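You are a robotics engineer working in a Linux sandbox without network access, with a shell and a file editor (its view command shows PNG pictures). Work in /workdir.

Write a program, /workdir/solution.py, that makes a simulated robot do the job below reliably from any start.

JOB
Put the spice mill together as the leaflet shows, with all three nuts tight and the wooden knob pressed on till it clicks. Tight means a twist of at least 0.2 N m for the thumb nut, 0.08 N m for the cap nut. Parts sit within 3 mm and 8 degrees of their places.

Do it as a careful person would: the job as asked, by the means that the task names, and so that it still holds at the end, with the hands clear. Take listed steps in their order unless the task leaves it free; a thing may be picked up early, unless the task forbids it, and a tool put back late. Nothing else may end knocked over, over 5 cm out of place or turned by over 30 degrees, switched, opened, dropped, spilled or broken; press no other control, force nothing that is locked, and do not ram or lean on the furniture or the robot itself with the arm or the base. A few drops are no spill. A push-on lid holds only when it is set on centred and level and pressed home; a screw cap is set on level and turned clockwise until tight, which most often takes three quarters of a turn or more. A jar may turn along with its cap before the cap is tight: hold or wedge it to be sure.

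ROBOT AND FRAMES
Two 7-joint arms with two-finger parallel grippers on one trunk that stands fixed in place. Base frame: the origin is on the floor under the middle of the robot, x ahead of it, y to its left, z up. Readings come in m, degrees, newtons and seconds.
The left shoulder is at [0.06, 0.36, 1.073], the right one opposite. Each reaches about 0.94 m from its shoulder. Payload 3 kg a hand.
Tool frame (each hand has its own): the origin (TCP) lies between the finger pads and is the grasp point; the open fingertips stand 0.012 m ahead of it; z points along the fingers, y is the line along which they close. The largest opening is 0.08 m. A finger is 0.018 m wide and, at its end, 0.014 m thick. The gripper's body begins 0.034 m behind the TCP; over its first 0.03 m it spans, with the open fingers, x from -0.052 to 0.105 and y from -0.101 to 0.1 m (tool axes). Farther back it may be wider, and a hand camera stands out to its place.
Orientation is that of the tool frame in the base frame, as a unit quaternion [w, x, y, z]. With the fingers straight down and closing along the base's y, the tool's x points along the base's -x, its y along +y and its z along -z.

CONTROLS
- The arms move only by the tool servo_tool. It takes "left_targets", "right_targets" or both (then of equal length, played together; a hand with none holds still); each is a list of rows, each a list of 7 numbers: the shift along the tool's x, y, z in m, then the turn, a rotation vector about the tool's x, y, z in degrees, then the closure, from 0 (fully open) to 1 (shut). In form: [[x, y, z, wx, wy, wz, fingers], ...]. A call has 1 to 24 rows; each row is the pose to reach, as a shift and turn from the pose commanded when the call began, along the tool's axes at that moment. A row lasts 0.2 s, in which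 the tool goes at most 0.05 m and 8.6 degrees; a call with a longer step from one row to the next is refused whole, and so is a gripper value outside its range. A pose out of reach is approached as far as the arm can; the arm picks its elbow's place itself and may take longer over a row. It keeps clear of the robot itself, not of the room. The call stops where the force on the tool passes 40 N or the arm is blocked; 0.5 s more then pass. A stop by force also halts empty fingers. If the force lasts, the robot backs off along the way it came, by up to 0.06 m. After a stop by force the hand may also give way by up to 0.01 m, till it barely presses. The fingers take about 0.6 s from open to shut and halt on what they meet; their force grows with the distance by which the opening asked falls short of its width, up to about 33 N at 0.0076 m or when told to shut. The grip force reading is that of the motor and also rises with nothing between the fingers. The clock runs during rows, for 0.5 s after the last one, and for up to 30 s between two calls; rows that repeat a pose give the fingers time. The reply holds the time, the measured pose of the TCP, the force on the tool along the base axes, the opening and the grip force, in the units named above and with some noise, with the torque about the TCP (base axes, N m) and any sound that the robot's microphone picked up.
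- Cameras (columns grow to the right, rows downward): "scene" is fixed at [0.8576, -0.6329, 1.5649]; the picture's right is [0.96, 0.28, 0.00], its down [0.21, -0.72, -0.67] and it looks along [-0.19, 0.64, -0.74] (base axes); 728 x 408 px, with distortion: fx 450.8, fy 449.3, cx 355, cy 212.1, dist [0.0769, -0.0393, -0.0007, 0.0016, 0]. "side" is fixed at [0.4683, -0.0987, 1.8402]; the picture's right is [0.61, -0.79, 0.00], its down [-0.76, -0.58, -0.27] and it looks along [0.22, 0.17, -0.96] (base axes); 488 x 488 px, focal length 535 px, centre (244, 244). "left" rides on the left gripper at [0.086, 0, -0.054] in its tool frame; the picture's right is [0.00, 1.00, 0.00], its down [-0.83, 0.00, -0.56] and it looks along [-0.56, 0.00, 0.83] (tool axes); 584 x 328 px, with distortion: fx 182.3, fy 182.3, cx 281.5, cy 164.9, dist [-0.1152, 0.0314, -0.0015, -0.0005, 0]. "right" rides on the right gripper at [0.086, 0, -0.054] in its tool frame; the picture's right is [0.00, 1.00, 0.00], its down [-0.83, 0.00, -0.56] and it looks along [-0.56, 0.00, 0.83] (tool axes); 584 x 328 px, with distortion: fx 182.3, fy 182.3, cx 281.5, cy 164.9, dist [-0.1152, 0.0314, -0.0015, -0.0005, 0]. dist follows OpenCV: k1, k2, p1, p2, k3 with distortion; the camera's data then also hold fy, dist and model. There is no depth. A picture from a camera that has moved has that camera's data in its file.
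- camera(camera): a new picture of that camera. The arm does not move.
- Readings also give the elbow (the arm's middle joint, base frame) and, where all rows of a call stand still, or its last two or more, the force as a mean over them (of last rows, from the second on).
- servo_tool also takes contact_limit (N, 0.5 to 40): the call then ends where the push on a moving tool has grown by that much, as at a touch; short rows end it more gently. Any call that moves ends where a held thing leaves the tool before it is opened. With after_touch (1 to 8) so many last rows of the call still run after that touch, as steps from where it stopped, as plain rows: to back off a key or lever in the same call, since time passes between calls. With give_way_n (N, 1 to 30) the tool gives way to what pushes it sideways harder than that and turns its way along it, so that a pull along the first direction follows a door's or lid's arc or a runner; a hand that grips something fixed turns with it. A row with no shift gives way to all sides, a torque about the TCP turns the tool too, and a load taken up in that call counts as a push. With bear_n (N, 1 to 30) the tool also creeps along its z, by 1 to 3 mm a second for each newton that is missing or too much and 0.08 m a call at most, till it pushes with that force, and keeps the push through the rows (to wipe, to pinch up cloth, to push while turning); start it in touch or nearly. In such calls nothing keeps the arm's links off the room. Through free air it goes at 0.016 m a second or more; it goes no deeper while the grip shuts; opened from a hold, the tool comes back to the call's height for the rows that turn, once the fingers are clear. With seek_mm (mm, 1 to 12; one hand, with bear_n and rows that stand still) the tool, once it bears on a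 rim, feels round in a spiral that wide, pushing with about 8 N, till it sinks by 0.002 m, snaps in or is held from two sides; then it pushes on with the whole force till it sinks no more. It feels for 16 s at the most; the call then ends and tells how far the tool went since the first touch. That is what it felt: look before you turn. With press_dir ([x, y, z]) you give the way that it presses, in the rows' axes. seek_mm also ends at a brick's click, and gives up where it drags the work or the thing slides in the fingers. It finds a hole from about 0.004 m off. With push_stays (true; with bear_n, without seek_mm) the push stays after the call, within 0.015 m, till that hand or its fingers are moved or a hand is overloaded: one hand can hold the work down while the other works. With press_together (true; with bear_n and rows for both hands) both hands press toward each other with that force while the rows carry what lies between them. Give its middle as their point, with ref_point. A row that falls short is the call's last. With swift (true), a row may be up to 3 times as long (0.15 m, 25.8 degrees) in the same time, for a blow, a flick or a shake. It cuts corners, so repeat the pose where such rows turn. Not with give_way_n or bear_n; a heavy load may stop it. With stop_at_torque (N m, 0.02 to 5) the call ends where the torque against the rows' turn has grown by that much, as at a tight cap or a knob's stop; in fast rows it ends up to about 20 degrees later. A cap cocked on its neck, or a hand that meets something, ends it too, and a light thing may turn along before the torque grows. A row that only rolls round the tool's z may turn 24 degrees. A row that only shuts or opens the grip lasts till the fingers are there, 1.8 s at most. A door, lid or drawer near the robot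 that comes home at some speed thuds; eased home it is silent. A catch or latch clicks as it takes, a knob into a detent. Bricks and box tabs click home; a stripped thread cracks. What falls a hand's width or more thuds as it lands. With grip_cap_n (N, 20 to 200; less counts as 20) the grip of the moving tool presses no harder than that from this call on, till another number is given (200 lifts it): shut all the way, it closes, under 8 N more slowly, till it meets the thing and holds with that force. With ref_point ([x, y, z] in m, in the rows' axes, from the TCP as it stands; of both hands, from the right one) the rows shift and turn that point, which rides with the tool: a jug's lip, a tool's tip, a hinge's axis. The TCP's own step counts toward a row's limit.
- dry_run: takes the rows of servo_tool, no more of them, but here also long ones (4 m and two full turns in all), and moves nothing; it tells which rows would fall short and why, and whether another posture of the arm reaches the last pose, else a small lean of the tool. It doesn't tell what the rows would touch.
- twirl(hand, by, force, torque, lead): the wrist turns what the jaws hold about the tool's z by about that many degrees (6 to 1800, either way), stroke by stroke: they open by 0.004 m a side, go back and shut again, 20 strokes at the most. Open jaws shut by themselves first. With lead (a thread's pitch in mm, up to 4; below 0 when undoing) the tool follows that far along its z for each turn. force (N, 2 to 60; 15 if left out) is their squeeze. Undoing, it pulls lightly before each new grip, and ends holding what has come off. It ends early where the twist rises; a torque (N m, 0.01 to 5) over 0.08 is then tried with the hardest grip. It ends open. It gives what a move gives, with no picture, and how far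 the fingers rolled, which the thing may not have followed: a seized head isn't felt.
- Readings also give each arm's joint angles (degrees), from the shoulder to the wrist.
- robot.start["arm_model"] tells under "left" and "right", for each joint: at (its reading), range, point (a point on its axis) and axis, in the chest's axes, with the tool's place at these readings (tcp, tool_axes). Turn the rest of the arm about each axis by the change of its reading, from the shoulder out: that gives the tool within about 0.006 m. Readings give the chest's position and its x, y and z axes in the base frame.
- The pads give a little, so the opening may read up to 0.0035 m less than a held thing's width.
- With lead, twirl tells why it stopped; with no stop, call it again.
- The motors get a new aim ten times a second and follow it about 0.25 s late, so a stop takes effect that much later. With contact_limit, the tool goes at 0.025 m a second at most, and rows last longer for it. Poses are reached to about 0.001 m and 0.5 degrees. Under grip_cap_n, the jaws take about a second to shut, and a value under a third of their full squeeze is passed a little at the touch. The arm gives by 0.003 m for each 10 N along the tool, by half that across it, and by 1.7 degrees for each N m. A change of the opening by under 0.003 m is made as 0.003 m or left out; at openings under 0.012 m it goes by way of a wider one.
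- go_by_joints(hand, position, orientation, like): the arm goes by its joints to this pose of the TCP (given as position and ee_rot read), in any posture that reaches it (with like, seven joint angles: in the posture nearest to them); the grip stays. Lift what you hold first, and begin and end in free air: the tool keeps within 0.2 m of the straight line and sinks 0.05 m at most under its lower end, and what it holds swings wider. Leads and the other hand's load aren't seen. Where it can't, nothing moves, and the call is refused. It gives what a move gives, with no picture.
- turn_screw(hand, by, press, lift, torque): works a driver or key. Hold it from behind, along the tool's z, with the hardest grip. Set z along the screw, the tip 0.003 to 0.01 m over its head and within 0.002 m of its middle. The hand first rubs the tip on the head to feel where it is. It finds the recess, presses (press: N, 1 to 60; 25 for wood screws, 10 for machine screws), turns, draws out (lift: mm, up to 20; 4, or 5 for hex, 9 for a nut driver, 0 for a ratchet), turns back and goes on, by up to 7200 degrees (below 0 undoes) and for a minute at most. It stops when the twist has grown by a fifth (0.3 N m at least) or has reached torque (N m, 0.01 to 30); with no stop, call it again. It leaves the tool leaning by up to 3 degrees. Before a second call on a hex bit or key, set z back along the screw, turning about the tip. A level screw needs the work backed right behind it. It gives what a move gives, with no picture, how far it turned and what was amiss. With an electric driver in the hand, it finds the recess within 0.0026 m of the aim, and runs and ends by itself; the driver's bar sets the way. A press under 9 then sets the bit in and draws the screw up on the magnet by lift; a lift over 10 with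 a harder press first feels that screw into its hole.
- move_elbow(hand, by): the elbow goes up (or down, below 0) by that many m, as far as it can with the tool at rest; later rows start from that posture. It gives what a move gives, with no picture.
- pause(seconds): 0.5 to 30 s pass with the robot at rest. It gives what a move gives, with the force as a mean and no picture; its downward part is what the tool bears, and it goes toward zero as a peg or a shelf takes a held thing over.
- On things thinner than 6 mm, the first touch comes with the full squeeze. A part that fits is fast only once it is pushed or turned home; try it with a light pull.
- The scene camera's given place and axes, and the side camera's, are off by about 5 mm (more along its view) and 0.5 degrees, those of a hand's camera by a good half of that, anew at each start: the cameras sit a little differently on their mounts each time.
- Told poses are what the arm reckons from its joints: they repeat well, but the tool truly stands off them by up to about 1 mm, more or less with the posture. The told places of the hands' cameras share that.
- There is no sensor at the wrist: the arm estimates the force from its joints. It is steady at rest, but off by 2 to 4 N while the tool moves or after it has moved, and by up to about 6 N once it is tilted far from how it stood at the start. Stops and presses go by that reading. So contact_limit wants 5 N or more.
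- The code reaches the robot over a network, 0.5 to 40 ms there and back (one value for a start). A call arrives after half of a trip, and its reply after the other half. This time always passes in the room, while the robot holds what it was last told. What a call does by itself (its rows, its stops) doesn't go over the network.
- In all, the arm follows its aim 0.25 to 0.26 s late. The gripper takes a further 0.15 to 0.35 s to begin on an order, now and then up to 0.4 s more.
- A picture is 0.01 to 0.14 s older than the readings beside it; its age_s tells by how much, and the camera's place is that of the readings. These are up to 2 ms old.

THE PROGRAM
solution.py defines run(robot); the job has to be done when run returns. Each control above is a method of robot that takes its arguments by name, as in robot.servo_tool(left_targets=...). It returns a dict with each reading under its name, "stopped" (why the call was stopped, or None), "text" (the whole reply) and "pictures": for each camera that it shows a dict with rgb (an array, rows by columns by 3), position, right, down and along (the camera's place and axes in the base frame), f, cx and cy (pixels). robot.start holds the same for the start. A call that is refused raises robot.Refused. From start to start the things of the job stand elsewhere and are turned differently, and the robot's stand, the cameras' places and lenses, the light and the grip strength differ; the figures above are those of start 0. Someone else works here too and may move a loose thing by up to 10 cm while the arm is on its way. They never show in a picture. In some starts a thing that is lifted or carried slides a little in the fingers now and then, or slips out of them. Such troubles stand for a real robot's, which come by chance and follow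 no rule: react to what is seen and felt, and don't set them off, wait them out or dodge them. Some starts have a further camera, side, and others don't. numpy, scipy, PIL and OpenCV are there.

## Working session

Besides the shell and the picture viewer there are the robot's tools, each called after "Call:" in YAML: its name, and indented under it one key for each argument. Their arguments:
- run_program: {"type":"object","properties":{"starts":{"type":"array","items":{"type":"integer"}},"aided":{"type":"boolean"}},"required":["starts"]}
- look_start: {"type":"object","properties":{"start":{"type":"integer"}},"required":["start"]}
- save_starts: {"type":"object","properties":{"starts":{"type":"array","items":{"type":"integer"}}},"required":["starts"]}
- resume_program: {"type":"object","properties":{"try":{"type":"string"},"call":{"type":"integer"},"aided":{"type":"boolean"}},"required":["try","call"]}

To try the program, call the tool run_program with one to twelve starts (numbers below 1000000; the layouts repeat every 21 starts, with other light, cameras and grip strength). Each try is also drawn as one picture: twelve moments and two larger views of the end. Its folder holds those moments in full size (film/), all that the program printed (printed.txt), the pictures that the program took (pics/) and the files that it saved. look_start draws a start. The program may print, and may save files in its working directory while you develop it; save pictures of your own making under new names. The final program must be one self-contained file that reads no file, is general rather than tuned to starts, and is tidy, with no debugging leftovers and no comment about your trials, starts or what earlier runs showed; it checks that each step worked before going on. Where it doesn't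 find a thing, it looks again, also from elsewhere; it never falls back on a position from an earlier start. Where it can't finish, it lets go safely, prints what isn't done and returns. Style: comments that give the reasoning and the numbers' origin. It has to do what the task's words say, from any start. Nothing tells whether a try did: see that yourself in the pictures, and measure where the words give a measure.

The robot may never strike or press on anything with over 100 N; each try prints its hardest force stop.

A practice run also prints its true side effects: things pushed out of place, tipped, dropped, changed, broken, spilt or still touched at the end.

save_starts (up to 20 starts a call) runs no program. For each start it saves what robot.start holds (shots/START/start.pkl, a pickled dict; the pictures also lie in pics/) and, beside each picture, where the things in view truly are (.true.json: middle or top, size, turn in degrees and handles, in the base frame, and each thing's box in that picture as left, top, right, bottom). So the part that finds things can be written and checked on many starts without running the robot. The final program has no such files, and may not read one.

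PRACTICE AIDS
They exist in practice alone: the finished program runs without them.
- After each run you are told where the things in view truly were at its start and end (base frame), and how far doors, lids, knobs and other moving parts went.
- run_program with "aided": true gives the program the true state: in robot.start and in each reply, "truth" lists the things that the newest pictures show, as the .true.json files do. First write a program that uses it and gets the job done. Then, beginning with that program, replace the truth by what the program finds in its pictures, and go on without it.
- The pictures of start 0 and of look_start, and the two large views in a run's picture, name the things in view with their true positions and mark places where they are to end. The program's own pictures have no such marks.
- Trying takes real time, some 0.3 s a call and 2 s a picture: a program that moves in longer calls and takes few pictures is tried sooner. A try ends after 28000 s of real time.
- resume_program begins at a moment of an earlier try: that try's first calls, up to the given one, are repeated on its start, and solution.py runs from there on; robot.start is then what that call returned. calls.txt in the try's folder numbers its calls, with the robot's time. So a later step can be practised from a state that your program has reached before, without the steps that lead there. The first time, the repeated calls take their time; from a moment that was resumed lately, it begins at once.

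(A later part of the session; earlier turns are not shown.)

```bash
cd /workdir && cat src/g_bench.py src/i_hands.py
```

```text
class Mishap(Exception):
    """A step went wrong in a way that another attempt may put right."""


class Bench:
    """What stands on the table, and the arms' moves among it."""

    def __init__(self, robot):
        self.robot, self.parts = robot, make_parts()
        self.arms, self.case = [Arm(robot, "left"), Arm(robot, "right")], self.parts["case"]
        self.working = list(self.arms)  # the arms that are not parked

    def standing(self, *but):
        return [part for part in self.parts.values() if part.pose is not None and part not in but]

    def loose(self, *but):
        return [part for part in self.standing(*but) if part.holds and not part.seated]

    def movable(self, *but):
        """The loose parts that can be set aside: the shaft can't stand by itself."""
        return self.loose(*but, self.parts["shaft"])

    def cloud(self, *but):
        """Points all over the things. One that was taken and is now astray may be anywhere, but most likely at its seat."""
        unseen = [part for part in self.parts.values() if part.pose is None and part.astray and part.taken_from and part not in but]
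        return np.vstack([np.zeros((0, 3)), *(part.pose(part.shape.skin) for part in self.standing(*but)),
                          *((self.case.pose @ self.seat_of(part))(part.shape.skin) for part in unseen)])

    def hiding(self, part, within=np.inf):
        """The neighbours that may hide some of part."""
        return [(other.shape, other.pose) for other in self.standing(part) if within == np.inf or flat(other.pose.p - part.pose.p) < within]

    def seat_of(self, part):
        """Where part belongs, in the case's axes. Cone and crank are keyed to the shaft, and the knob goes with the crank."""
        if part.shape is KNOB and self.parts["crank"].seated:
            return self.case.pose.inverse() @ self.parts["crank"].pose @ Pose([85, 0, 10])
        if part.shape in (CONE, CRANK) and self.parts["shaft"].seated:
            return part.seat.turned(Z, wrap(self.parts["shaft"].pose.yaw - self.case.pose.yaw, 60))
        return part.seat

    def over_seat(self, part):
        return part.entry > 0 and flat(part.pose.p - self.case.pose(self.seat_of(part).p)) < 10 and part.pose.p[2] > TABLE + 50

    def move_case(self, pose):
        """Take a new pose of the case; what is mounted on it goes along."""
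        before, self.case.pose = self.case.pose, Pose.upright(pose.p, pose.yaw)
        for part in self.standing():
            if part.seated:
                part.pose = self.case.pose @ before.inverse() @ part.pose

    def clearance(self, arm, tool, cloud):
        """The least gap between the hand with its load, at tool, and the points of cloud. A loose part may have been
        moved meanwhile, so the table counts as 30 mm higher; the load may have slid down, so it counts as 15 mm longer."""
        cloud, boxes = cloud[cloud[:, 2] > tool.p[2] - 150], hand_boxes(arm.width)
        least = min(headroom(tool, boxes) - 30, gap(tool, boxes, cloud), wrist_gap(arm, tool, cloud))
        if arm.load:
            shape, pose = arm.load.shape, tool @ arm.held
            least = min(least, pose(shape.points)[:, 2].min() - TABLE - 30, gap(pose, np.array([[shape.low - Z * 15, shape.high]]), cloud))
        return least

    def route(self, arm, start, goal):
        """The stations from start to goal: up, across at the lowest level that clears everything by 15 mm, and down."""
        cloud = self.cloud(arm.load)
        for level in range(int(min(start.p[2], goal.p[2])), 1120, 15):
            a, b = (pose.shifted(Z * max(0, level - pose.p[2])) for pose in (start, goal))
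            if all(self.clearance(arm, tool, cloud) >= 15 for tool in arm.drawn_in(a, b)):
                break
        return [pose for before, pose in zip((start, a, b), (a, b, goal)) if np.linalg.norm(pose.p - before.p) + pose.angle_to(before) > 0.5]

    def aloft(self, arm, pose):
        """pose, raised to where a move by the joints clears the mill and the leaflet: it may sink by 50 mm and stray by 200."""
        pose = pose.shifted(Z * max(0, 1070 - pose.p[2]))
        while pose.p[0] > 760 or stretch(arm.shoulder, pose) > 690:
            pose = pose.shifted(-10 * heading(bearing(pose.p - arm.shoulder)))
        return pose

    def follow(self, arm, goal):
        """Take the route to goal; False if the arm fell short."""
        stations = self.route(arm, arm.pose, goal)
        arrived = arm.move(*stations)
        if arm.lost or stations and arm.reply["stopped"]:
            raise Mishap(f"the {arm.name} arm was held up on its way, or lost its load")
        return arrived

    def go(self, arm, goal, *then):
        """Bring the tool to goal, in a posture from which it can go on through then. Straight moves let
        the elbow wander and may wind the wrist up to its stops; a move by the joints puts that right.
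        That move goes high, so with a load it is made only if there is no other way."""
        joints = arm.read("joint angles")
        wound = abs(joints[2]) > 60 or abs(joints[4]) > 110 or then and (abs(joints[2]) > 45 or abs(joints[4]) > 100 or joints[5] < 0)
        if wound and not arm.load or not arm.can(*self.route(arm, arm.pose, goal), *then) or not self.follow(arm, goal):
            self.note("unwind", arm, joints)
            self.follow(arm, self.aloft(arm, arm.pose))
            if not arm.unwind(self.aloft(arm, goal)):
                arm.unwind(Pose([620, 200 * arm.side, 1100], goal.R))
            self.note("unwound", arm, arm.read("joint angles"))
            if not self.follow(arm, goal):
                raise Mishap(f"the {arm.name} arm fell short")

    def travel(self, arm, goal, *then):
        """As go, with the other arm out of the way."""
        for other in [other for other in self.working if other is not arm]:
            self.park(other)
        self.working = [arm]
        self.go(arm, goal, *then)

    def park(self, arm):
        """Take the arm off the table, to its own side."""
        toward = np.clip(arm.winding(arm.pose) * arm.side, 70, 180) * arm.side
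        self.go(arm, Pose([610, 430 * arm.side, 1090], pointing(toward)))
        self.working = [other for other in self.working if other is not arm]


class Hands(Eyes):
    """Taking parts up and setting them down."""

    def takes(self, part, holds, *ignoring):
        return grips(self.arms, part, part.pose, self.cloud(part, *ignoring), holds)

    def choices(self, part, *ignoring):
        """In how many ways part can be grasped, with the parts in ignoring taken away."""
        holds = [*part.holds, *part.spare_holds, *fallen_holds(part, part.pose)]
        return sum(len(costs) for costs in self.takes(part, holds, *ignoring).values())

    def feasible(self, options, pose):
        """The first of the plans in options, for a part at pose, that the arm's joints allow."""
        for plan in options[:40:4]:
            if all(plan.arm.posture(place @ plan.grip) is not None for place in (pose, plan.goal)):
                return plan
        return None

    def free_places(self, part, keep_clear, place, yaws):
        """Where part, standing as place says and turned by one of yaws, can be set down 5 mm or more from all else.
        For spots 50 mm apart, the roomiest and nearest first, a list of poses with the cost of their lack of room."""
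        spots = np.array([(x, y, TABLE) for x in range(630, 820, 15) for y in range(-320, 401, 15)], float)
        spots = spots[self.ground.find_simplex(spots[:, :2]) >= 0]
        vacant = np.ones(CELLS.shape[:2], np.uint8)
        vacant[cells_of(np.vstack([self.cloud(part), keep_clear]))] = 0
        free, skin = cv2.distanceTransform(vacant, cv2.DIST_L2, 5) * CELL, place(part.shape.skin[::3])
        gaps = np.transpose([free[cells_of(spots[:, None] + skin @ turn(Z, yaw).T)].min(1) for yaw in yaws])
        merit = np.minimum(gaps.max(1), 50) - 0.05 * np.linalg.norm(spots - part.pose.p, axis=1)
        chosen = []
        for index in np.argsort(-merit):
            if gaps[index].max() > 5 and all(flat(spots[index] - spots[other]) > 50 for other in chosen):
                chosen.append(index)
        return [[(max(20 - free, 0) / 3, Pose.upright(spots[index], yaw) @ place) for yaw, free in zip(yaws, gaps[index]) if free > 5]
                for index in chosen]

    def staging(self, part, keep_clear, seat, way):
        """A plan that stands part on a free spot, if seat is given on one from which it can be brought there."""
        cloud, takes = self.cloud(part), self.takes(part, [*part.holds, *part.spare_holds])
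        centred = Pose(-(part.shape.low + part.shape.high) / 2 * [1, 1, 0])
        yaws = part.pose.yaw + np.arange(0, part.period if part.period > 90 else 1, 20)
        for places in self.free_places(part, keep_clear, centred, yaws) if takes and part.shape is not SHAFT else ():
            options = []
            for lack, goal in places:
                first = plans(part, takes, goal, cloud)
                if first:
                    second = plans(part, grips(self.arms, part, goal, cloud, part.holds), seat, cloud, way) if seat else []
                    if second or not seat:
                        options.append((lack + first[0].cost + (second[0].cost if seat else 0), first, second, goal))
            for _, first, second, goal in sorted(options, key=lambda option: option[0])[:3]:
                plan = self.feasible(first, part.pose)
                if plan and (not seat or self.feasible(second, goal)):
                    return plan
        return None

    def turnings(self, part, pose, cloud):
        """The turns about the line of a pinch that take a fallen part from pose to one of its rests, the best first:
        a cost, the rest, the arm, the hold, and how the part stands when it is let go."""
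        found = []
        for ((arm, hold), costs), rest in itertools.product(grips(self.arms, part, pose, cloud, fallen_holds(part, pose)).items(), part.rests):
            ups = np.array([rest.R[2] @ turn(Z, spin) * sign for spin in range(0, 360, part.period) for sign in (1, -1)[:1 + part.reversible]])
            nearness, tilt = max(((ups @ hold.tool.R @ pointing(0, tilt)[2]).max(), tilt) for tilt in range(-30, 53, 2))
            amiss = np.degrees(np.arccos(min(nearness, 1)))
            place = Pose(R=pointing(0, tilt)) @ hold.tool.inverse()
            place = place.shifted(-place(part.shape.middle) * [1, 1, 0] - Z * place(part.shape.points)[:, 2].min())
            # Where the fingers would meet the table first, the part is let go a few millimetres over it.
            lift = max(0, 2 - headroom((place @ hold.tool).shifted(Z * TABLE), hand_boxes(hold.width)))
            if amiss < (35 if rest.lean > 12 else 21) and lift < 9:
                cost = costs[0] + 20 * ((rest.lean > 12) + (rest.lean > 135)) + rest.lean / 8 + amiss / 3 + lift
                found.append((cost, rest, arm, hold, place.shifted(Z * lift)))
        return sorted(found, key=lambda turning: turning[0])

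    def righting(self, part, keep_clear):
        """A plan that turns a fallen part toward upright. The hand tilts through 82 degrees at most, so what lies upside
        down is first laid on its side, and that in such a place and way that the next hold can be taken."""
        def promising(plan, rest):
            lying = Pose.upright([*plan.goal(part.shape.middle)[:2], TABLE], bearing(plan.goal.R[:, 2]) - bearing(rest.R[:, 2])) @ rest
            return (rest.lean < 12 or grips(self.arms, part, lying, cloud, part.holds)
                    or any(after.lean < 12 for _, after, *_ in self.turnings(part, lying, cloud)))

        cloud, options = self.cloud(part), []
        for cost, rest, arm, hold, place in self.turnings(part, part.pose, cloud)[:6]:
            for rank, places in enumerate(self.free_places(part, keep_clear, place, range(0, 360, 30))[:6]):
                options += [(Plan(cost + rank / 2 + lack + effort(arm, goal @ hold.tool, hold.width + 6, cloud), arm, hold.tool, hold.width, goal), rest)
                            for lack, goal in places]
        options = sorted((option for option in options if option[0].cost < np.inf), key=lambda option: option[0].cost)
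        hopeful = (plan for plan, rest in options[:60:2] if promising(plan, rest) and self.feasible([plan], part.pose))
        return next(hopeful, None) or self.feasible([plan for plan, _ in options], part.pose)

    def pick(self, part, plan):
        """Grasp part as plan says and lift it. False if it stands elsewhere than was thought, so that it needs a new plan."""
        arm, thought = plan.arm, part.pose
        arm.fingers(opening_for(plan.width))
        taking, placing = part.pose @ plan.grip, plan.goal @ plan.grip
        way = approach(part.pose, taking)
        self.travel(arm, taking.shifted(way * 48), taking, placing.shifted(Z * part.entry), placing)
        self.confirm(arm, part, 8)
        if flat(part.pose.p - thought.p) > 4 or part.pose.angle_to(thought) > 8:
            return False
        for height in (22, 0):
            if not arm.move((part.pose @ plan.grip).shifted(way * height), step=5, contact_limit=7):
                raise Mishap(f"the fingers did not get down to the {part.name}")
            self.confirm(arm, part, 1.5)
        arm.settle(part.pose @ plan.grip)
        arm.fingers(0)
        self.note("grasped", arm, plan.width)
        if arm.width < 1.5 or abs(arm.width - plan.width) > (5 if part.tipped else 2.5):
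            raise Mishap(f"the fingers did not get the {part.name}")
        if not self.over_seat(part):
            part.taken_from = part.pose
        # The pads have drawn the part to their middle.
        held = arm.pose.inverse() @ part.pose
        arm.load, arm.held, arm.girth = part, held.shifted(Y * (plan.grip.inverse().p[1] - held.p[1])), arm.width
        part.pose, part.astray = None, False
        if not arm.move(arm.pose.shifted(Z * 25), step=5, contact_limit=10):
            raise Mishap(f"the {part.name} was held up or lost")
        return True

    def lower(self, arm, tool, beyond=2.5):
        """Go down to tool until something bears the part; returns how far over tool that was."""
        for _ in range(4):
            before = arm.pose.p[2]
            arm.move(tool.shifted(-Z * beyond), step=4, contact_limit=6)
            if arm.lost or arm.short:
                raise Mishap(f"the {arm.load.name} was lost, or the arm fell short")
            # The force reading wanders by a few newtons, so a stop counts only if the hand then gets no farther.
            if arm.pose.p[2] < tool.p[2] + 1 or arm.pose.p[2] > before - 0.6:
                break
        return arm.pose.p[2] - tool.p[2]

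    def release(self, arm, way=Z, by=50):
        """Open the jaws a little and draw the hand away."""
        part, arm.load = arm.load, None
        part.pose = arm.pose @ arm.held
        arm.fingers(arm.width + 6)
        if not arm.withdraw(way * by):
            raise Mishap(f"the hand caught on something as it left the {part.name}")

    def set_down(self, arm, goal):
        """Let the held part go on the table, at goal."""
        part, tool = arm.load, goal @ arm.held.inverse()
        self.travel(arm, tool.shifted(Z * 30), tool)
        self.lower(arm, tool, 1.0)
        self.release(arm)
        part.pose = part.pose.shifted(Z * (goal.p[2] - part.pose.p[2]))

    def set_aside(self, part, keep_clear, seat=None, way=Z):
        """Move part to a free spot, away from the points of keep_clear. If it has fallen over, turn it toward upright.
        False if no hand can do so."""
        for _ in range(4):
            tipped = part.tipped
            plan = self.staging(part, keep_clear, seat, way) or (self.righting(part, keep_clear) if tipped else None)
            self.note("plan", part, plan)
            if plan is None:
                break
            if self.pick(part, plan):
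                self.set_down(plan.arm, plan.goal)
                if tipped:
                    self.examine(part, part.pose(part.shape.middle))
                else:
                    part.pose = Pose.upright(part.pose.p, part.pose.yaw)
                return True
        return False

    def make_room(self, part, keep_clear):
        """Set aside the one or two neighbours that keep the hand from part most; False if that does no good."""
        neighbours = sorted(self.movable(part), key=lambda other: flat(other.pose.p - part.pose.p))[:4]
        around = np.vstack([keep_clear, *(part.pose(part.shape.skin[::5]) + heading(way) * 45 for way in range(0, 360, 45))])
        now = self.choices(part)
        for count in (1, 2):
            gains = {group: self.choices(part, *group) for group in itertools.combinations(neighbours, count)}
            for group in sorted(gains, key=gains.get, reverse=True):
                if gains[group] > 1.2 * now and all(self.set_aside(other, around) for other in group):
                    return True
        return False

    def clear_way(self, swept, *but):
        """Set aside the loose parts that stand within 4 mm of the points of swept."""
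        tree = cKDTree(swept)
        for _ in range(10):
            blocking = [part for part in self.movable(*but) if tree.query(part.pose(part.shape.skin))[0].min() < 4]
            if not blocking:
                return
            if not any(self.set_aside(part, swept) for part in blocking) and not self.make_room(blocking[0], swept):
                break
        raise Mishap(f"the {blocking[0].name} stands in the way")

    def open_way(self, part, options, swept, way=Z):
        """Choose how to slide part over the points of swept, and clear the way for it and for the hand. An option is a cost,
        an arm, the jaws' opening and the tool's poses; to set parts aside for the hand counts as 10 more."""
        def cost(option, cloud):
            extra, arm, opening, poses = option
            return extra + max(effort(arm, pose, opening, cloud, way) for pose in poses)

        everything, fixed = self.cloud(part), self.cloud(part, *self.movable())
        best = min(options, key=lambda option: min(cost(option, everything), cost(option, fixed) + 10))
        self.note("way", part, best[1].name, best[2], cost(best, everything), cost(best, fixed))
        if cost(best, fixed) == np.inf:
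            raise Mishap(f"the {part.name} is out of reach")
        _, arm, opening, poses = best
        self.clear_way(np.vstack([swept, *(hand_points(pose, opening) for pose in poses)]), part)
        return arm, opening, part.pose.inverse() @ poses[0]

    def rake(self, bar):
        """The bridge can be pinched only from the side or from above, where the arm's reach is short.
        Fingers that point outward reach farther: they go down behind it, one on each side of its middle, and draw it nearer."""
        out, fixed = bar.pose.R[:, 1] * np.sign(bar.pose.R[0, 1]), self.cloud(*self.loose())
        pull = next((d for d in range(10, 150, 10) if grips(self.arms, bar, bar.pose.shifted(-out * d), fixed, bar.holds)), 140) + 10
        options = []
        for arm, tilt, opening, aside in itertools.product(self.arms, (25, 35, 45, 52), (60, 30), (0, -0.2, 0.2, -0.4, 0.4)):
            # The fingertips' lowest corners run 2 mm over the table, and their backs meet the bar's upper edge.
            sin, cos = np.sin(np.radians(tilt)), np.cos(np.radians(tilt))
            touch = Pose(bar.pose(X * aside * opening) + out * (13 + 8 * sin / cos + 9 * cos - 12 * sin) + Z * (2 + 9 * sin + 12 * cos),
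                         pointing(bearing(out), tilt))
            options.append((tilt / 20 + abs(aside) * 5 + 60 / opening, arm, opening, [touch.shifted(out * d) for d in np.linspace(6, -pull, 5)]))
        arm, opening, behind = self.open_way(bar, options, np.vstack([bar.pose(BRIDGE.skin) - out * d for d in range(0, pull + 22, 4)]))
        arm.fingers(opening)
        self.travel(arm, (bar.pose @ behind).shifted(Z * 45))
        self.confirm(arm, bar, 8)
        touch = (bar.pose @ behind).shifted(-out * 6)
        if not arm.move(bar.pose @ behind, step=5, contact_limit=7):
            raise Mishap("the fingers did not get behind the bridge")
        # At full stretch the force reading may end the pull early; the bridge is then drawn on in another round.
        arm.move(touch.shifted(-out * pull), step=5, contact_limit=15)
        bar.pose = bar.pose.shifted(out * min(0, (arm.pose.p - touch.p) @ out))
        arm.move(arm.pose.shifted(out * 4), arm.pose.shifted(out * 4 + Z * 45))
        self.confirm(arm, bar, 8)

    def fetch(self, part, seat, way=Z, keep_clear=np.zeros((0, 3))):
        """Get part into a hand, held so that it can go to seat; returns the plan."""
        for _ in range(12):
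            if part.pose is None:
                raise Mishap(f"the {part.name} was not found")
            # The shaft can't stand by itself, so if it has fallen it goes straight from the table to its seat.
            takes = self.takes(part, fallen_holds(part, part.pose) if part.shape is SHAFT and part.tipped else [] if part.tipped else part.holds)
            plan = self.feasible(plans(part, takes, seat, self.cloud(part), way), part.pose)
            self.note("plan", part, plan)
            if plan:
                if self.pick(part, plan):
                    return plan
            elif not self.set_aside(part, keep_clear, seat, way) and not self.make_room(part, keep_clear):
                if part.shape is not BRIDGE:
                    break
                self.rake(part)
        raise Mishap(f"the {part.name} could not be taken")
```

```bash
cd /workdir && cat src/j_job.py
```

```text
def spiral(step, rings):
    """Offsets round a point, nearest first."""
    return [heading(360 * (k + 0.5 * ring) / (6 * ring)) * step * ring for ring in range(1, rings + 1) for k in range(6 * ring)]


class Job(Hands):
    """The steps of the leaflet."""

    def draw_case(self):
        """Nuts are turned by the upright left hand, which reaches 795 mm from its shoulder. While a stud stands farther off,
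        slide the case nearer by the wall beside the drawer's slot: pulled higher up, it would tip."""
        def reach(shift):
            hovers = self.case.pose([[STUDS[0], 0, 216], [STUDS[1], 0, 216], [0, 0, 248]])
            return max(stretch(self.arms[0].shoulder, Pose(point + shift, pointing(0))) for point in hovers)

        for _ in range(3):
            if reach(0) < 714:
                return
            case, fixed = self.case.pose, cKDTree(self.cloud(self.case, *self.movable()))
            plate, out = case(CASE.skin[CASE.skin[:, 2] < 30]), -case.R[:, 1]
            shifts = (heading(way) * by for by in range(6, 130, 3) for way in (160, 170, 150, 180, 190, 200))
            shift = next((shift for shift in shifts if reach(shift) < 709 and fixed.query(plate + shift)[0].min() > 5), None)
            if shift is None:
                break
            # At these tilts the fingers get so far into the slot, under its upper edge.
            pinch = [case @ Pose([x, depth - 52, 30.7], pointing(90, tilt)) for x in (-45.4, 45.4) for tilt, depth in ((55, 8), (50, 6))]
            options = [(0, arm, 56, [tool, tool.shifted(shift), tool.shifted(shift + out * 30)]) for arm in self.arms for tool in pinch]
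            arm, _, grip = self.open_way(self.case, options, np.vstack([plate + shift * share for share in (0.3, 0.6, 1, 1.3)]), out)
            self.note("draw", arm, shift, 0, grip)
            arm.fingers(56)
            self.travel(arm, (case @ grip).shifted(out * 45 + Z * 20), case @ grip, (case @ grip).shifted(shift + out * 45))
            self.see_case(arm.look())
            grip = self.case.pose @ grip
            if arm.move(grip.shifted(out * 30), grip, step=5, contact_limit=7):
                # The case takes about 14 N to slide, and lags by the arm's give.
                arm.fingers(0)
                arm.move(grip.shifted(shift + 5 * unit(shift)), step=3, contact_limit=35)
                arm.fingers(56)
                self.note("drawn", arm, shift, arm.pose.p - grip.p)
                self.move_case(self.case.pose.shifted((arm.pose.p - grip.p) * [1, 1, 0] - 2 * unit(shift)))
            arm.withdraw(out * 30)
            arm.withdraw(out * 15 + Z * 20)
            self.see_case(self.overlook(arm, 60), 12)
        if reach(0) >= 714:
            raise Mishap("the case stands too far off")

    def gauge(self, arm, level):
        """Find how far the shaft has slid down in the fingers, which pictures show poorly: stand it on the point level."""
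        tool = Pose(level, (arm.pose @ arm.held).R) @ arm.held.inverse()
        above = tool.shifted(Z * 45)
        arm.move(arm.pose.shifted(Z * (above.p[2] - arm.pose.p[2])), above, step=5, contact_limit=10)
        slid = self.lower(arm, tool)
        self.note("gauge", arm, slid)
        arm.held = arm.pose.inverse() @ (arm.pose @ arm.held).shifted(-Z * slid)
        arm.move(arm.pose.shifted(Z * 30))

    def feel_in(self, arm, goal, level=None):
        """Lower the held part to goal. Where it catches, try again a little to the side or, if it is keyed, turned.
        With level, a flat place near by, first make sure that it has not just slid in the fingers."""
        part = arm.load
        tool = goal.shifted(Z * part.short) @ arm.held.inverse()
        lift = 13 if part.shape is KNOB else 2  # the crank's end springs back up
        rings = 5 if part.taken_from.lean > 12 else 3  # a shaft that was taken from the table may lean in the fingers
        over, lowest, trials = part.entry + 2 - part.short - lift, np.inf, [(np.zeros(3), 0)]
        for _ in range(100):
            offset, spin = trials.pop(0)
            aim = tool.turned(Z, spin, goal.p).shifted(offset)
            arm.settle(aim.shifted(Z * (over + lift)), 0.5)
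            over = self.lower(arm, aim)
            self.note("insert", arm, part, over + part.short, offset, spin)
            if over < 0.6 * (part.ledge - part.short):
                return
            if level is not None:
                self.gauge(arm, level)
                return self.feel_in(arm, goal)
            if over < lowest - 3:
                # The fits leave half a millimetre all round, which steps of 0.9 mm can't miss.
                keyed = part.shape in (CONE, CRANK) and over + part.short < part.ledge + 6
                lowest, trials = over, [(offset, spin + by) for by in (10, -10, 20, -20, 30) if keyed] + [(offset + by, spin) for by in spiral(0.9, rings)]
            arm.move(arm.pose.shifted(Z * lift))
            if not trials:
                break
        raise Mishap(f"the {part.name} does not go onto its place")

    def mount(self, part):
        """Bring part down the shaft, a stud or the crank's pin to its seat."""
        if part.seated:
            return
        goal = self.case.pose @ self.seat_of(part)
        if part.shape is CRANK:
            goal = min((goal.turned(Z, spin) for spin in (0, -60, 60)), key=lambda goal: self.fence(goal)[0])
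        plan = self.fetch(part, goal.shifted(Z * part.short))
        arm = plan.arm
        tool = plan.goal @ arm.held.inverse()
        hover = tool.shifted(Z * (part.entry + 8 - part.short))
        self.travel(arm, hover.shifted(Z * 16), tool)
        arm.move(hover, step=5, contact_limit=7)
        view = self.sight(arm)
        if part.shape is KNOB:
            self.arms[0].heard = self.arms[1].heard = ""
            self.see_crank(view, 5, [(KNOB, arm.pose @ arm.held)])
        # Of all the turns at which the part fits, take the nearest to how it is held.
        seat = self.case.pose @ self.seat_of(part)
        spin = (arm.pose @ arm.held).yaw - seat.yaw
        self.feel_in(arm, seat.turned(Z, spin - wrap(spin, 60 if part.shape is CRANK else part.period)),
                     self.case.pose([0, -41, 84]) if part.shape is SHAFT else None)
        self.release(arm)
        self.inspect(arm, part, 0.45)
        if not part.seated:
            raise Mishap(f"the {part.name} is not down on its place")
        if part.shape is CONE:
            self.parts["shaft"].pose = Pose.upright(self.parts["shaft"].pose.p, part.pose.yaw)

    def slide_in(self, drawer):
        """Slide the drawer most of the way into its slot."""
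        def tool(across, out, up, tip=0):
            return self.case.pose @ drawer.seat.shifted([across, -out, up]).turned(X, tip) @ arm.held.inverse()

        if drawer.seated:
            return
        case = self.case.pose
        lane = np.vstack([(case @ drawer.seat.shifted(-Y * out))(DRAWER.skin) for out in (120, 92, 52)])
        self.clear_way(lane, drawer)
        arm = self.fetch(drawer, case @ drawer.seat.shifted(-Y * 14), -case.R[:, 1], lane).arm
        self.travel(arm, tool(0, 90, 12), tool(0, 90, 0), tool(0, 0, 0))
        self.sight(arm)
        # The slot is hardly 1.5 mm higher than the drawer, so its far end, tipped down by a degree, rides in on the base plate.
        for across, up in ((0, 0), (0.9, 0), (-0.9, 0), (0, -1), (0, 1), (1.8, 0), (-1.8, 0), (1, -1), (-1, -1), (1, 1), (-1, 1), (0, 2), (0, -2)):
            arm.settle(tool(across, 86, up + 0.8, -1), 0.5)
            entered = arm.move(tool(across, 72, up + 0.8, -1), step=2.5, contact_limit=6)
            self.note("slide", arm, drawer, entered, across, up)
            if arm.lost:
                raise Mishap("the drawer was lost")
            # The fingers stand 10 mm ahead of the drawer's front panel, so they let go 14 mm out.
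            for _ in range(3 * entered):
                if arm.move(tool(across, 14, up + 0.2), step=4, contact_limit=7):
                    break
            self.note("slid", arm, drawer, (self.case.pose @ drawer.seat).inverse()((arm.pose @ arm.held).p))
            if flat(arm.pose.p - tool(across, 14, 0).p) < 20:
                drawer.seated = True
                return self.release(arm, -case.R[:, 1], 40)
        arm.move(tool(0, 90, 2), step=4, contact_limit=10)
        raise Mishap("the drawer does not go into its slot")

    def push_home(self, drawer):
        """Push the drawer's front panel, on both sides of its knob, until the case stops it."""
        into, touch = self.case.pose.R[:, 1], drawer.seat @ Pose([0, -25.5, 36], pointing(90, 45))
        arm = min(self.arms, key=lambda arm: strain(arm, self.case.pose @ touch) + 5 * (arm not in self.working))
        arm.fingers(36)
        self.travel(arm, (self.case.pose @ touch).shifted(-into * 50), self.case.pose @ touch)
        self.see_case(arm.look())
        home = self.case.pose @ touch
        for _ in range(3):
            arm.move(home.shifted(into * 3), step=3, contact_limit=6)
            out = (home.p - arm.pose.p) @ into
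            self.note("pushed", arm, drawer, out)
            arm.move(arm.pose.shifted(-into * 8))
            if out < 1.5:
                break
        drawer.pose = (self.case.pose @ drawer.seat).shifted(-into * max(out, 0))
        arm.withdraw(-into * 20)
        if out > 2.5:
            raise Mishap("the drawer is not home")

    def over_nut(self, nut, toward, alone=True):
        """Bring the upright left hand's open fingers round nut, with the camera toward that bearing."""
        arm = self.arms[0]
        arm.fingers(36)
        tool = Pose(nut.pose([0, 0, 17]), pointing(toward))
        (self.travel if alone else self.go)(arm, tool.shifted(Z * 43), tool)
        self.see_case(arm.look())
        self.confirm(arm, nut, 2.5)
        tool = Pose(nut.pose([0, 0, 17]), tool.R)
        if not arm.move(tool, step=5, contact_limit=7):
            raise Mishap(f"the fingers did not get round the {nut.name}")
        arm.settle(tool, 0.4)
        return arm

    def run_down(self, arm, nut, least, stroke):
        """Turn nut down its thread, 6 turns of 1 mm, until the twist has twice in a row passed least (N m)."""
        upright, stops, begun = arm.pose.R, 0, nut.turned
        while stops < 2 or nut.turned < 1800:
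            if stops > 3 or nut.turned > max(begun, 2160) + 2400:
                raise Mishap(f"the {nut.name} does not come tight")
            # A third more than least is asked, and a tenth more if the grip or the crank's hexagon won't bear that.
            # While the nut runs freely a light squeeze does, which drags the mill about less.
            arm.reply = self.robot.twirl(hand=arm.name, by=float(np.clip(2050 - nut.turned, 90, stroke)), lead=1.0,
                                         force=15 if nut.turned < 2000 else 60, torque=least * (1.35 if nut.turned < 3300 else 1.1))
            self.note("twirl", arm, nut.turned)
            stops = stops + 1 if "torque asked" in str(arm.reply["stopped"]) else 0
            nut.turned += max(arm.reply.get("fingers rolled", 0), 10)
            nut.pose = Pose([*nut.pose.p[:2], TABLE + nut.seat.p[2] + max(6 - nut.turned / 360, 0)])
            arm.move(Pose(nut.pose([0, 0, 17]), upright), contact_limit=10)
        arm.withdraw(Z * 45)

    def tighten_thumb_nut(self, nut):
        self.run_down(self.over_nut(nut, bearing(nut.pose.p - self.arms[0].shoulder) + 130), nut, 0.2, 900)

    def fence(self, crank):
        """The cost and the pose of the right hand round the end of a crank at that pose. Its wrist bends best
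        at 45 degrees to the line from its shoulder, and up to 24 degrees off the crank its fingertips clear the bar."""
        shoulder = self.arms[1].shoulder
        poses = {skew: Pose.upright(crank([85, 0, -2]), crank.yaw + skew) @ Pose(X * 5, pointing(0, -55)) for skew in range(-24, 25, 4)}
        return min(((abs(wrap(pose.yaw - bearing(shoulder - crank.p) - 45)) / 5 + abs(skew) / 10 + max(stretch(shoulder, pose) - 690, 0), pose)
                    for skew, pose in poses.items()), key=lambda option: option[0])

    def tighten_cap_nut(self, cap):
        """The shaft would turn along with the cap nut, so the right hand has the crank's end between its fingers.
        It comes from the side and low: until the cap nut is down, that end hangs by up to 19 mm."""
        right, crank = self.arms[1], self.parts["crank"]
        right.fingers(70)
        self.see_crank(self.see_case(self.overlook(right, crank.seat.p[2])), 20)
        fence = self.fence(crank.pose)[1]
        out = heading(fence.yaw)
        self.travel(right, fence.shifted(out * 25 + Z * 40), fence)
        if not right.move(fence, step=5, contact_limit=7):
            raise Mishap("the fingers did not get round the crank")
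        right.fingers(26)
        self.note("fenced", right)
        self.working = list(self.arms)
        # Strokes of a quarter turn keep the two hands' cameras apart.
        self.run_down(self.over_nut(cap, fence.yaw + 225, alone=False), cap, 0.08, 90)
        right.fingers(50)
        right.withdraw(out * 40)

    def aim(self, crank):
        """Carry the crank's end, by its pin or its knob, round until it points along the bridge, as on the leaflet."""
        def grasped(hold, by=0.0):
            return crank.pose.turned(Z, by) @ hold.tool

        knob = self.parts["knob"]
        self.see_crank(self.see_case(self.overlook(self.working[0], crank.seat.p[2])), 20)
        by, cloud = wrap(self.case.pose.yaw - crank.pose.yaw), self.cloud(crank, knob)
        width, height = (25.8, 41) if knob.seated else (5.9, 27)
        holds = [hold for toward in ALL_ROUND for hold in pinches(width, (85, 0, height), (35, 25), [0], toward)]
        cost, arm, hold = min(((hold.cost + max(effort(arm, grasped(hold, angle), width + 16, cloud) for angle in (0, by / 2, by)), arm, hold)
                               for arm in self.arms for hold in holds), key=lambda option: option[0])
        self.note("aim", arm, by, cost)
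        if cost == np.inf:
            raise Mishap("no hand can get at the crank")
        for tolerance in (1.3, 1.3, 2, 4):  # 1.3 degrees are 2 mm at the knob
            arm.fingers(width + 16)
            self.travel(arm, grasped(hold).shifted(Z * 35), grasped(hold), grasped(hold, by))
            self.see_crank(self.see_case(arm.look()), 5)
            by = wrap(self.case.pose.yaw - crank.pose.yaw)
            self.note("aim", by)
            if abs(by) < tolerance:
                return
            if not arm.move(grasped(hold), step=5, contact_limit=7):
                raise Mishap("the fingers did not get round the crank's end")
            arm.fingers(0)
            # The shaft lags by the 10 degrees of slack in the crank's hexagon; going past the mark and back lines it up too.
            stops = [0, by - 10, by + 10, by] if abs(by) > 6 else [0, by]
            arm.play([grasped(hold, angle) for a, b in zip(stops, stops[1:]) for angle in np.linspace(a, b, int(abs(b - a) / 3) + 2)[1:]], contact_limit=15)
            arm.settle(grasped(hold, by), 0.4)
            self.turn_crank(crank.pose.turned(Z, wrap(arm.winding(arm.pose) - arm.winding(grasped(hold)))))
            self.note("aimed", arm)
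            arm.fingers(width + 16)
            arm.withdraw(Z * 35)
        raise Mishap("the crank does not stay where it is turned")

    def press(self, knob):
        """Press on the knob's top with the shut fingertips until it clicks; in a grip it would slide first."""
        crank, arm = self.parts["crank"], self.arms[1]
        arm.fingers(0)
        self.see_crank(self.see_case(self.overlook(arm, knob.seat.p[2])), 20)
        # The tilted fingertips' lowest edge lies along the crank, because the knob's top leans out by 6 mm as the crank gives.
        R, outward = pointing(crank.pose.yaw + 90, 25), crank.pose.R[:, 0]
        touch = Pose(knob.pose([0, 0, 38]) - R @ [-9, 0, 12], R)
        self.travel(arm, touch.shifted(Z * 15), touch)
        arm.move(touch.shifted(Z * 2), step=5, contact_limit=7)
        way = [touch.shifted(outward * min(depth / 2, 6) - Z * depth) for depth in range(0, 34, 2)]
        for force in (22, 30, 34):
            if not any("snap" in each.heard for each in self.arms):
                arm.play(way, contact_limit=force)
                self.note("press", arm, arm.pose.p - touch.p)
                arm.move(way[6], touch.shifted(Z * 2), step=3)
        arm.withdraw(Z * 30)
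        if not any("snap" in each.heard for each in self.arms):
            raise Mishap("the knob did not click")

    def let_go(self):
        """Put back what is held, take note of what was lost, and lift the open hands."""
        for arm in list(self.working):
            arm.reply = self.robot.pause(seconds=0.5)
            part = arm.load
            if part and not arm.lost:
                if part.shape is SHAFT and part.taken_from.lean < 12:
                    self.travel(arm, part.taken_from.shifted(Z * 50) @ arm.held.inverse())
                    self.confirm(arm, self.parts["holder"], 8)
                    self.feel_in(arm, Pose(self.parts["holder"].pose([0, 0, 7]), part.taken_from.R), self.parts["holder"].pose([18, 0, 26]))
                    self.release(arm)
                else:
                    self.set_down(arm, part.taken_from)
                part.astray = True
                continue
            if part:
                arm.load, part.pose, part.astray = None, arm.pose @ arm.held, True
                if not self.over_seat(part):
                    part.pose = None
            arm.fingers(arm.width + 8)
            if arm.pose.p[2] < 1000:
                arm.withdraw(Z * 45)

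    def attempt(self, step, *things):
        """Do a step. After a mishap, look the table over anew and try again."""
        for self.setbacks in range(8):
            try:
                if self.setbacks:
                    self.let_go()
                if self.setbacks or self.ground is None:
                    self.survey()
                step(*things)
                return True
            except (Mishap, self.robot.Refused, ValueError) as mishap:
                self.note("mishap", mishap)
                print(f"setback: {mishap}")
        return False

    def steps(self):
        """What is to be done, in the leaflet's order: a description, a method and its arguments."""
        part = self.parts
        yield "bring the case within reach", self.draw_case
        yield "slide the drawer in", self.slide_in, part["drawer"]
        yield "push the drawer home", self.push_home, part["drawer"]
        for name in ("shaft", "cone", "ring", "hopper", "bridge", "bush", "thumb nut", "second thumb nut"):
            yield f"mount the {name}", self.mount, part[name]
        for name in ("second thumb nut", "thumb nut"):
            yield f"tighten the {name}", self.tighten_thumb_nut, part[name]
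        for name in ("spacer", "crank", "cap nut"):
            yield f"mount the {name}", self.mount, part[name]
        yield "tighten the cap nut", self.tighten_cap_nut, part["cap nut"]
        yield "turn the crank along the bridge", self.aim, part["crank"]
        yield "set the knob on", self.mount, part["knob"]
        yield "press the knob home", self.press, part["knob"]
        yield "check the crank's turn", self.aim, part["crank"]

    def finish(self):
        """Leave with empty hands, clear of the table."""
        for _ in range(3):
            try:
                self.let_go()
                return [self.park(arm) for arm in list(self.working)]
            except (Mishap, self.robot.Refused) as mishap:
                print(f"setback: {mishap}")


def run(robot):
    job = Job(robot)
    steps = list(job.steps())
    while steps and job.attempt(*steps[0][1:]):
        job.note("done", steps[0])
        steps.pop(0)
    job.finish()
    print("not done: " + "; ".join(step[0] for step in steps) if steps else "the spice mill is put together")
```

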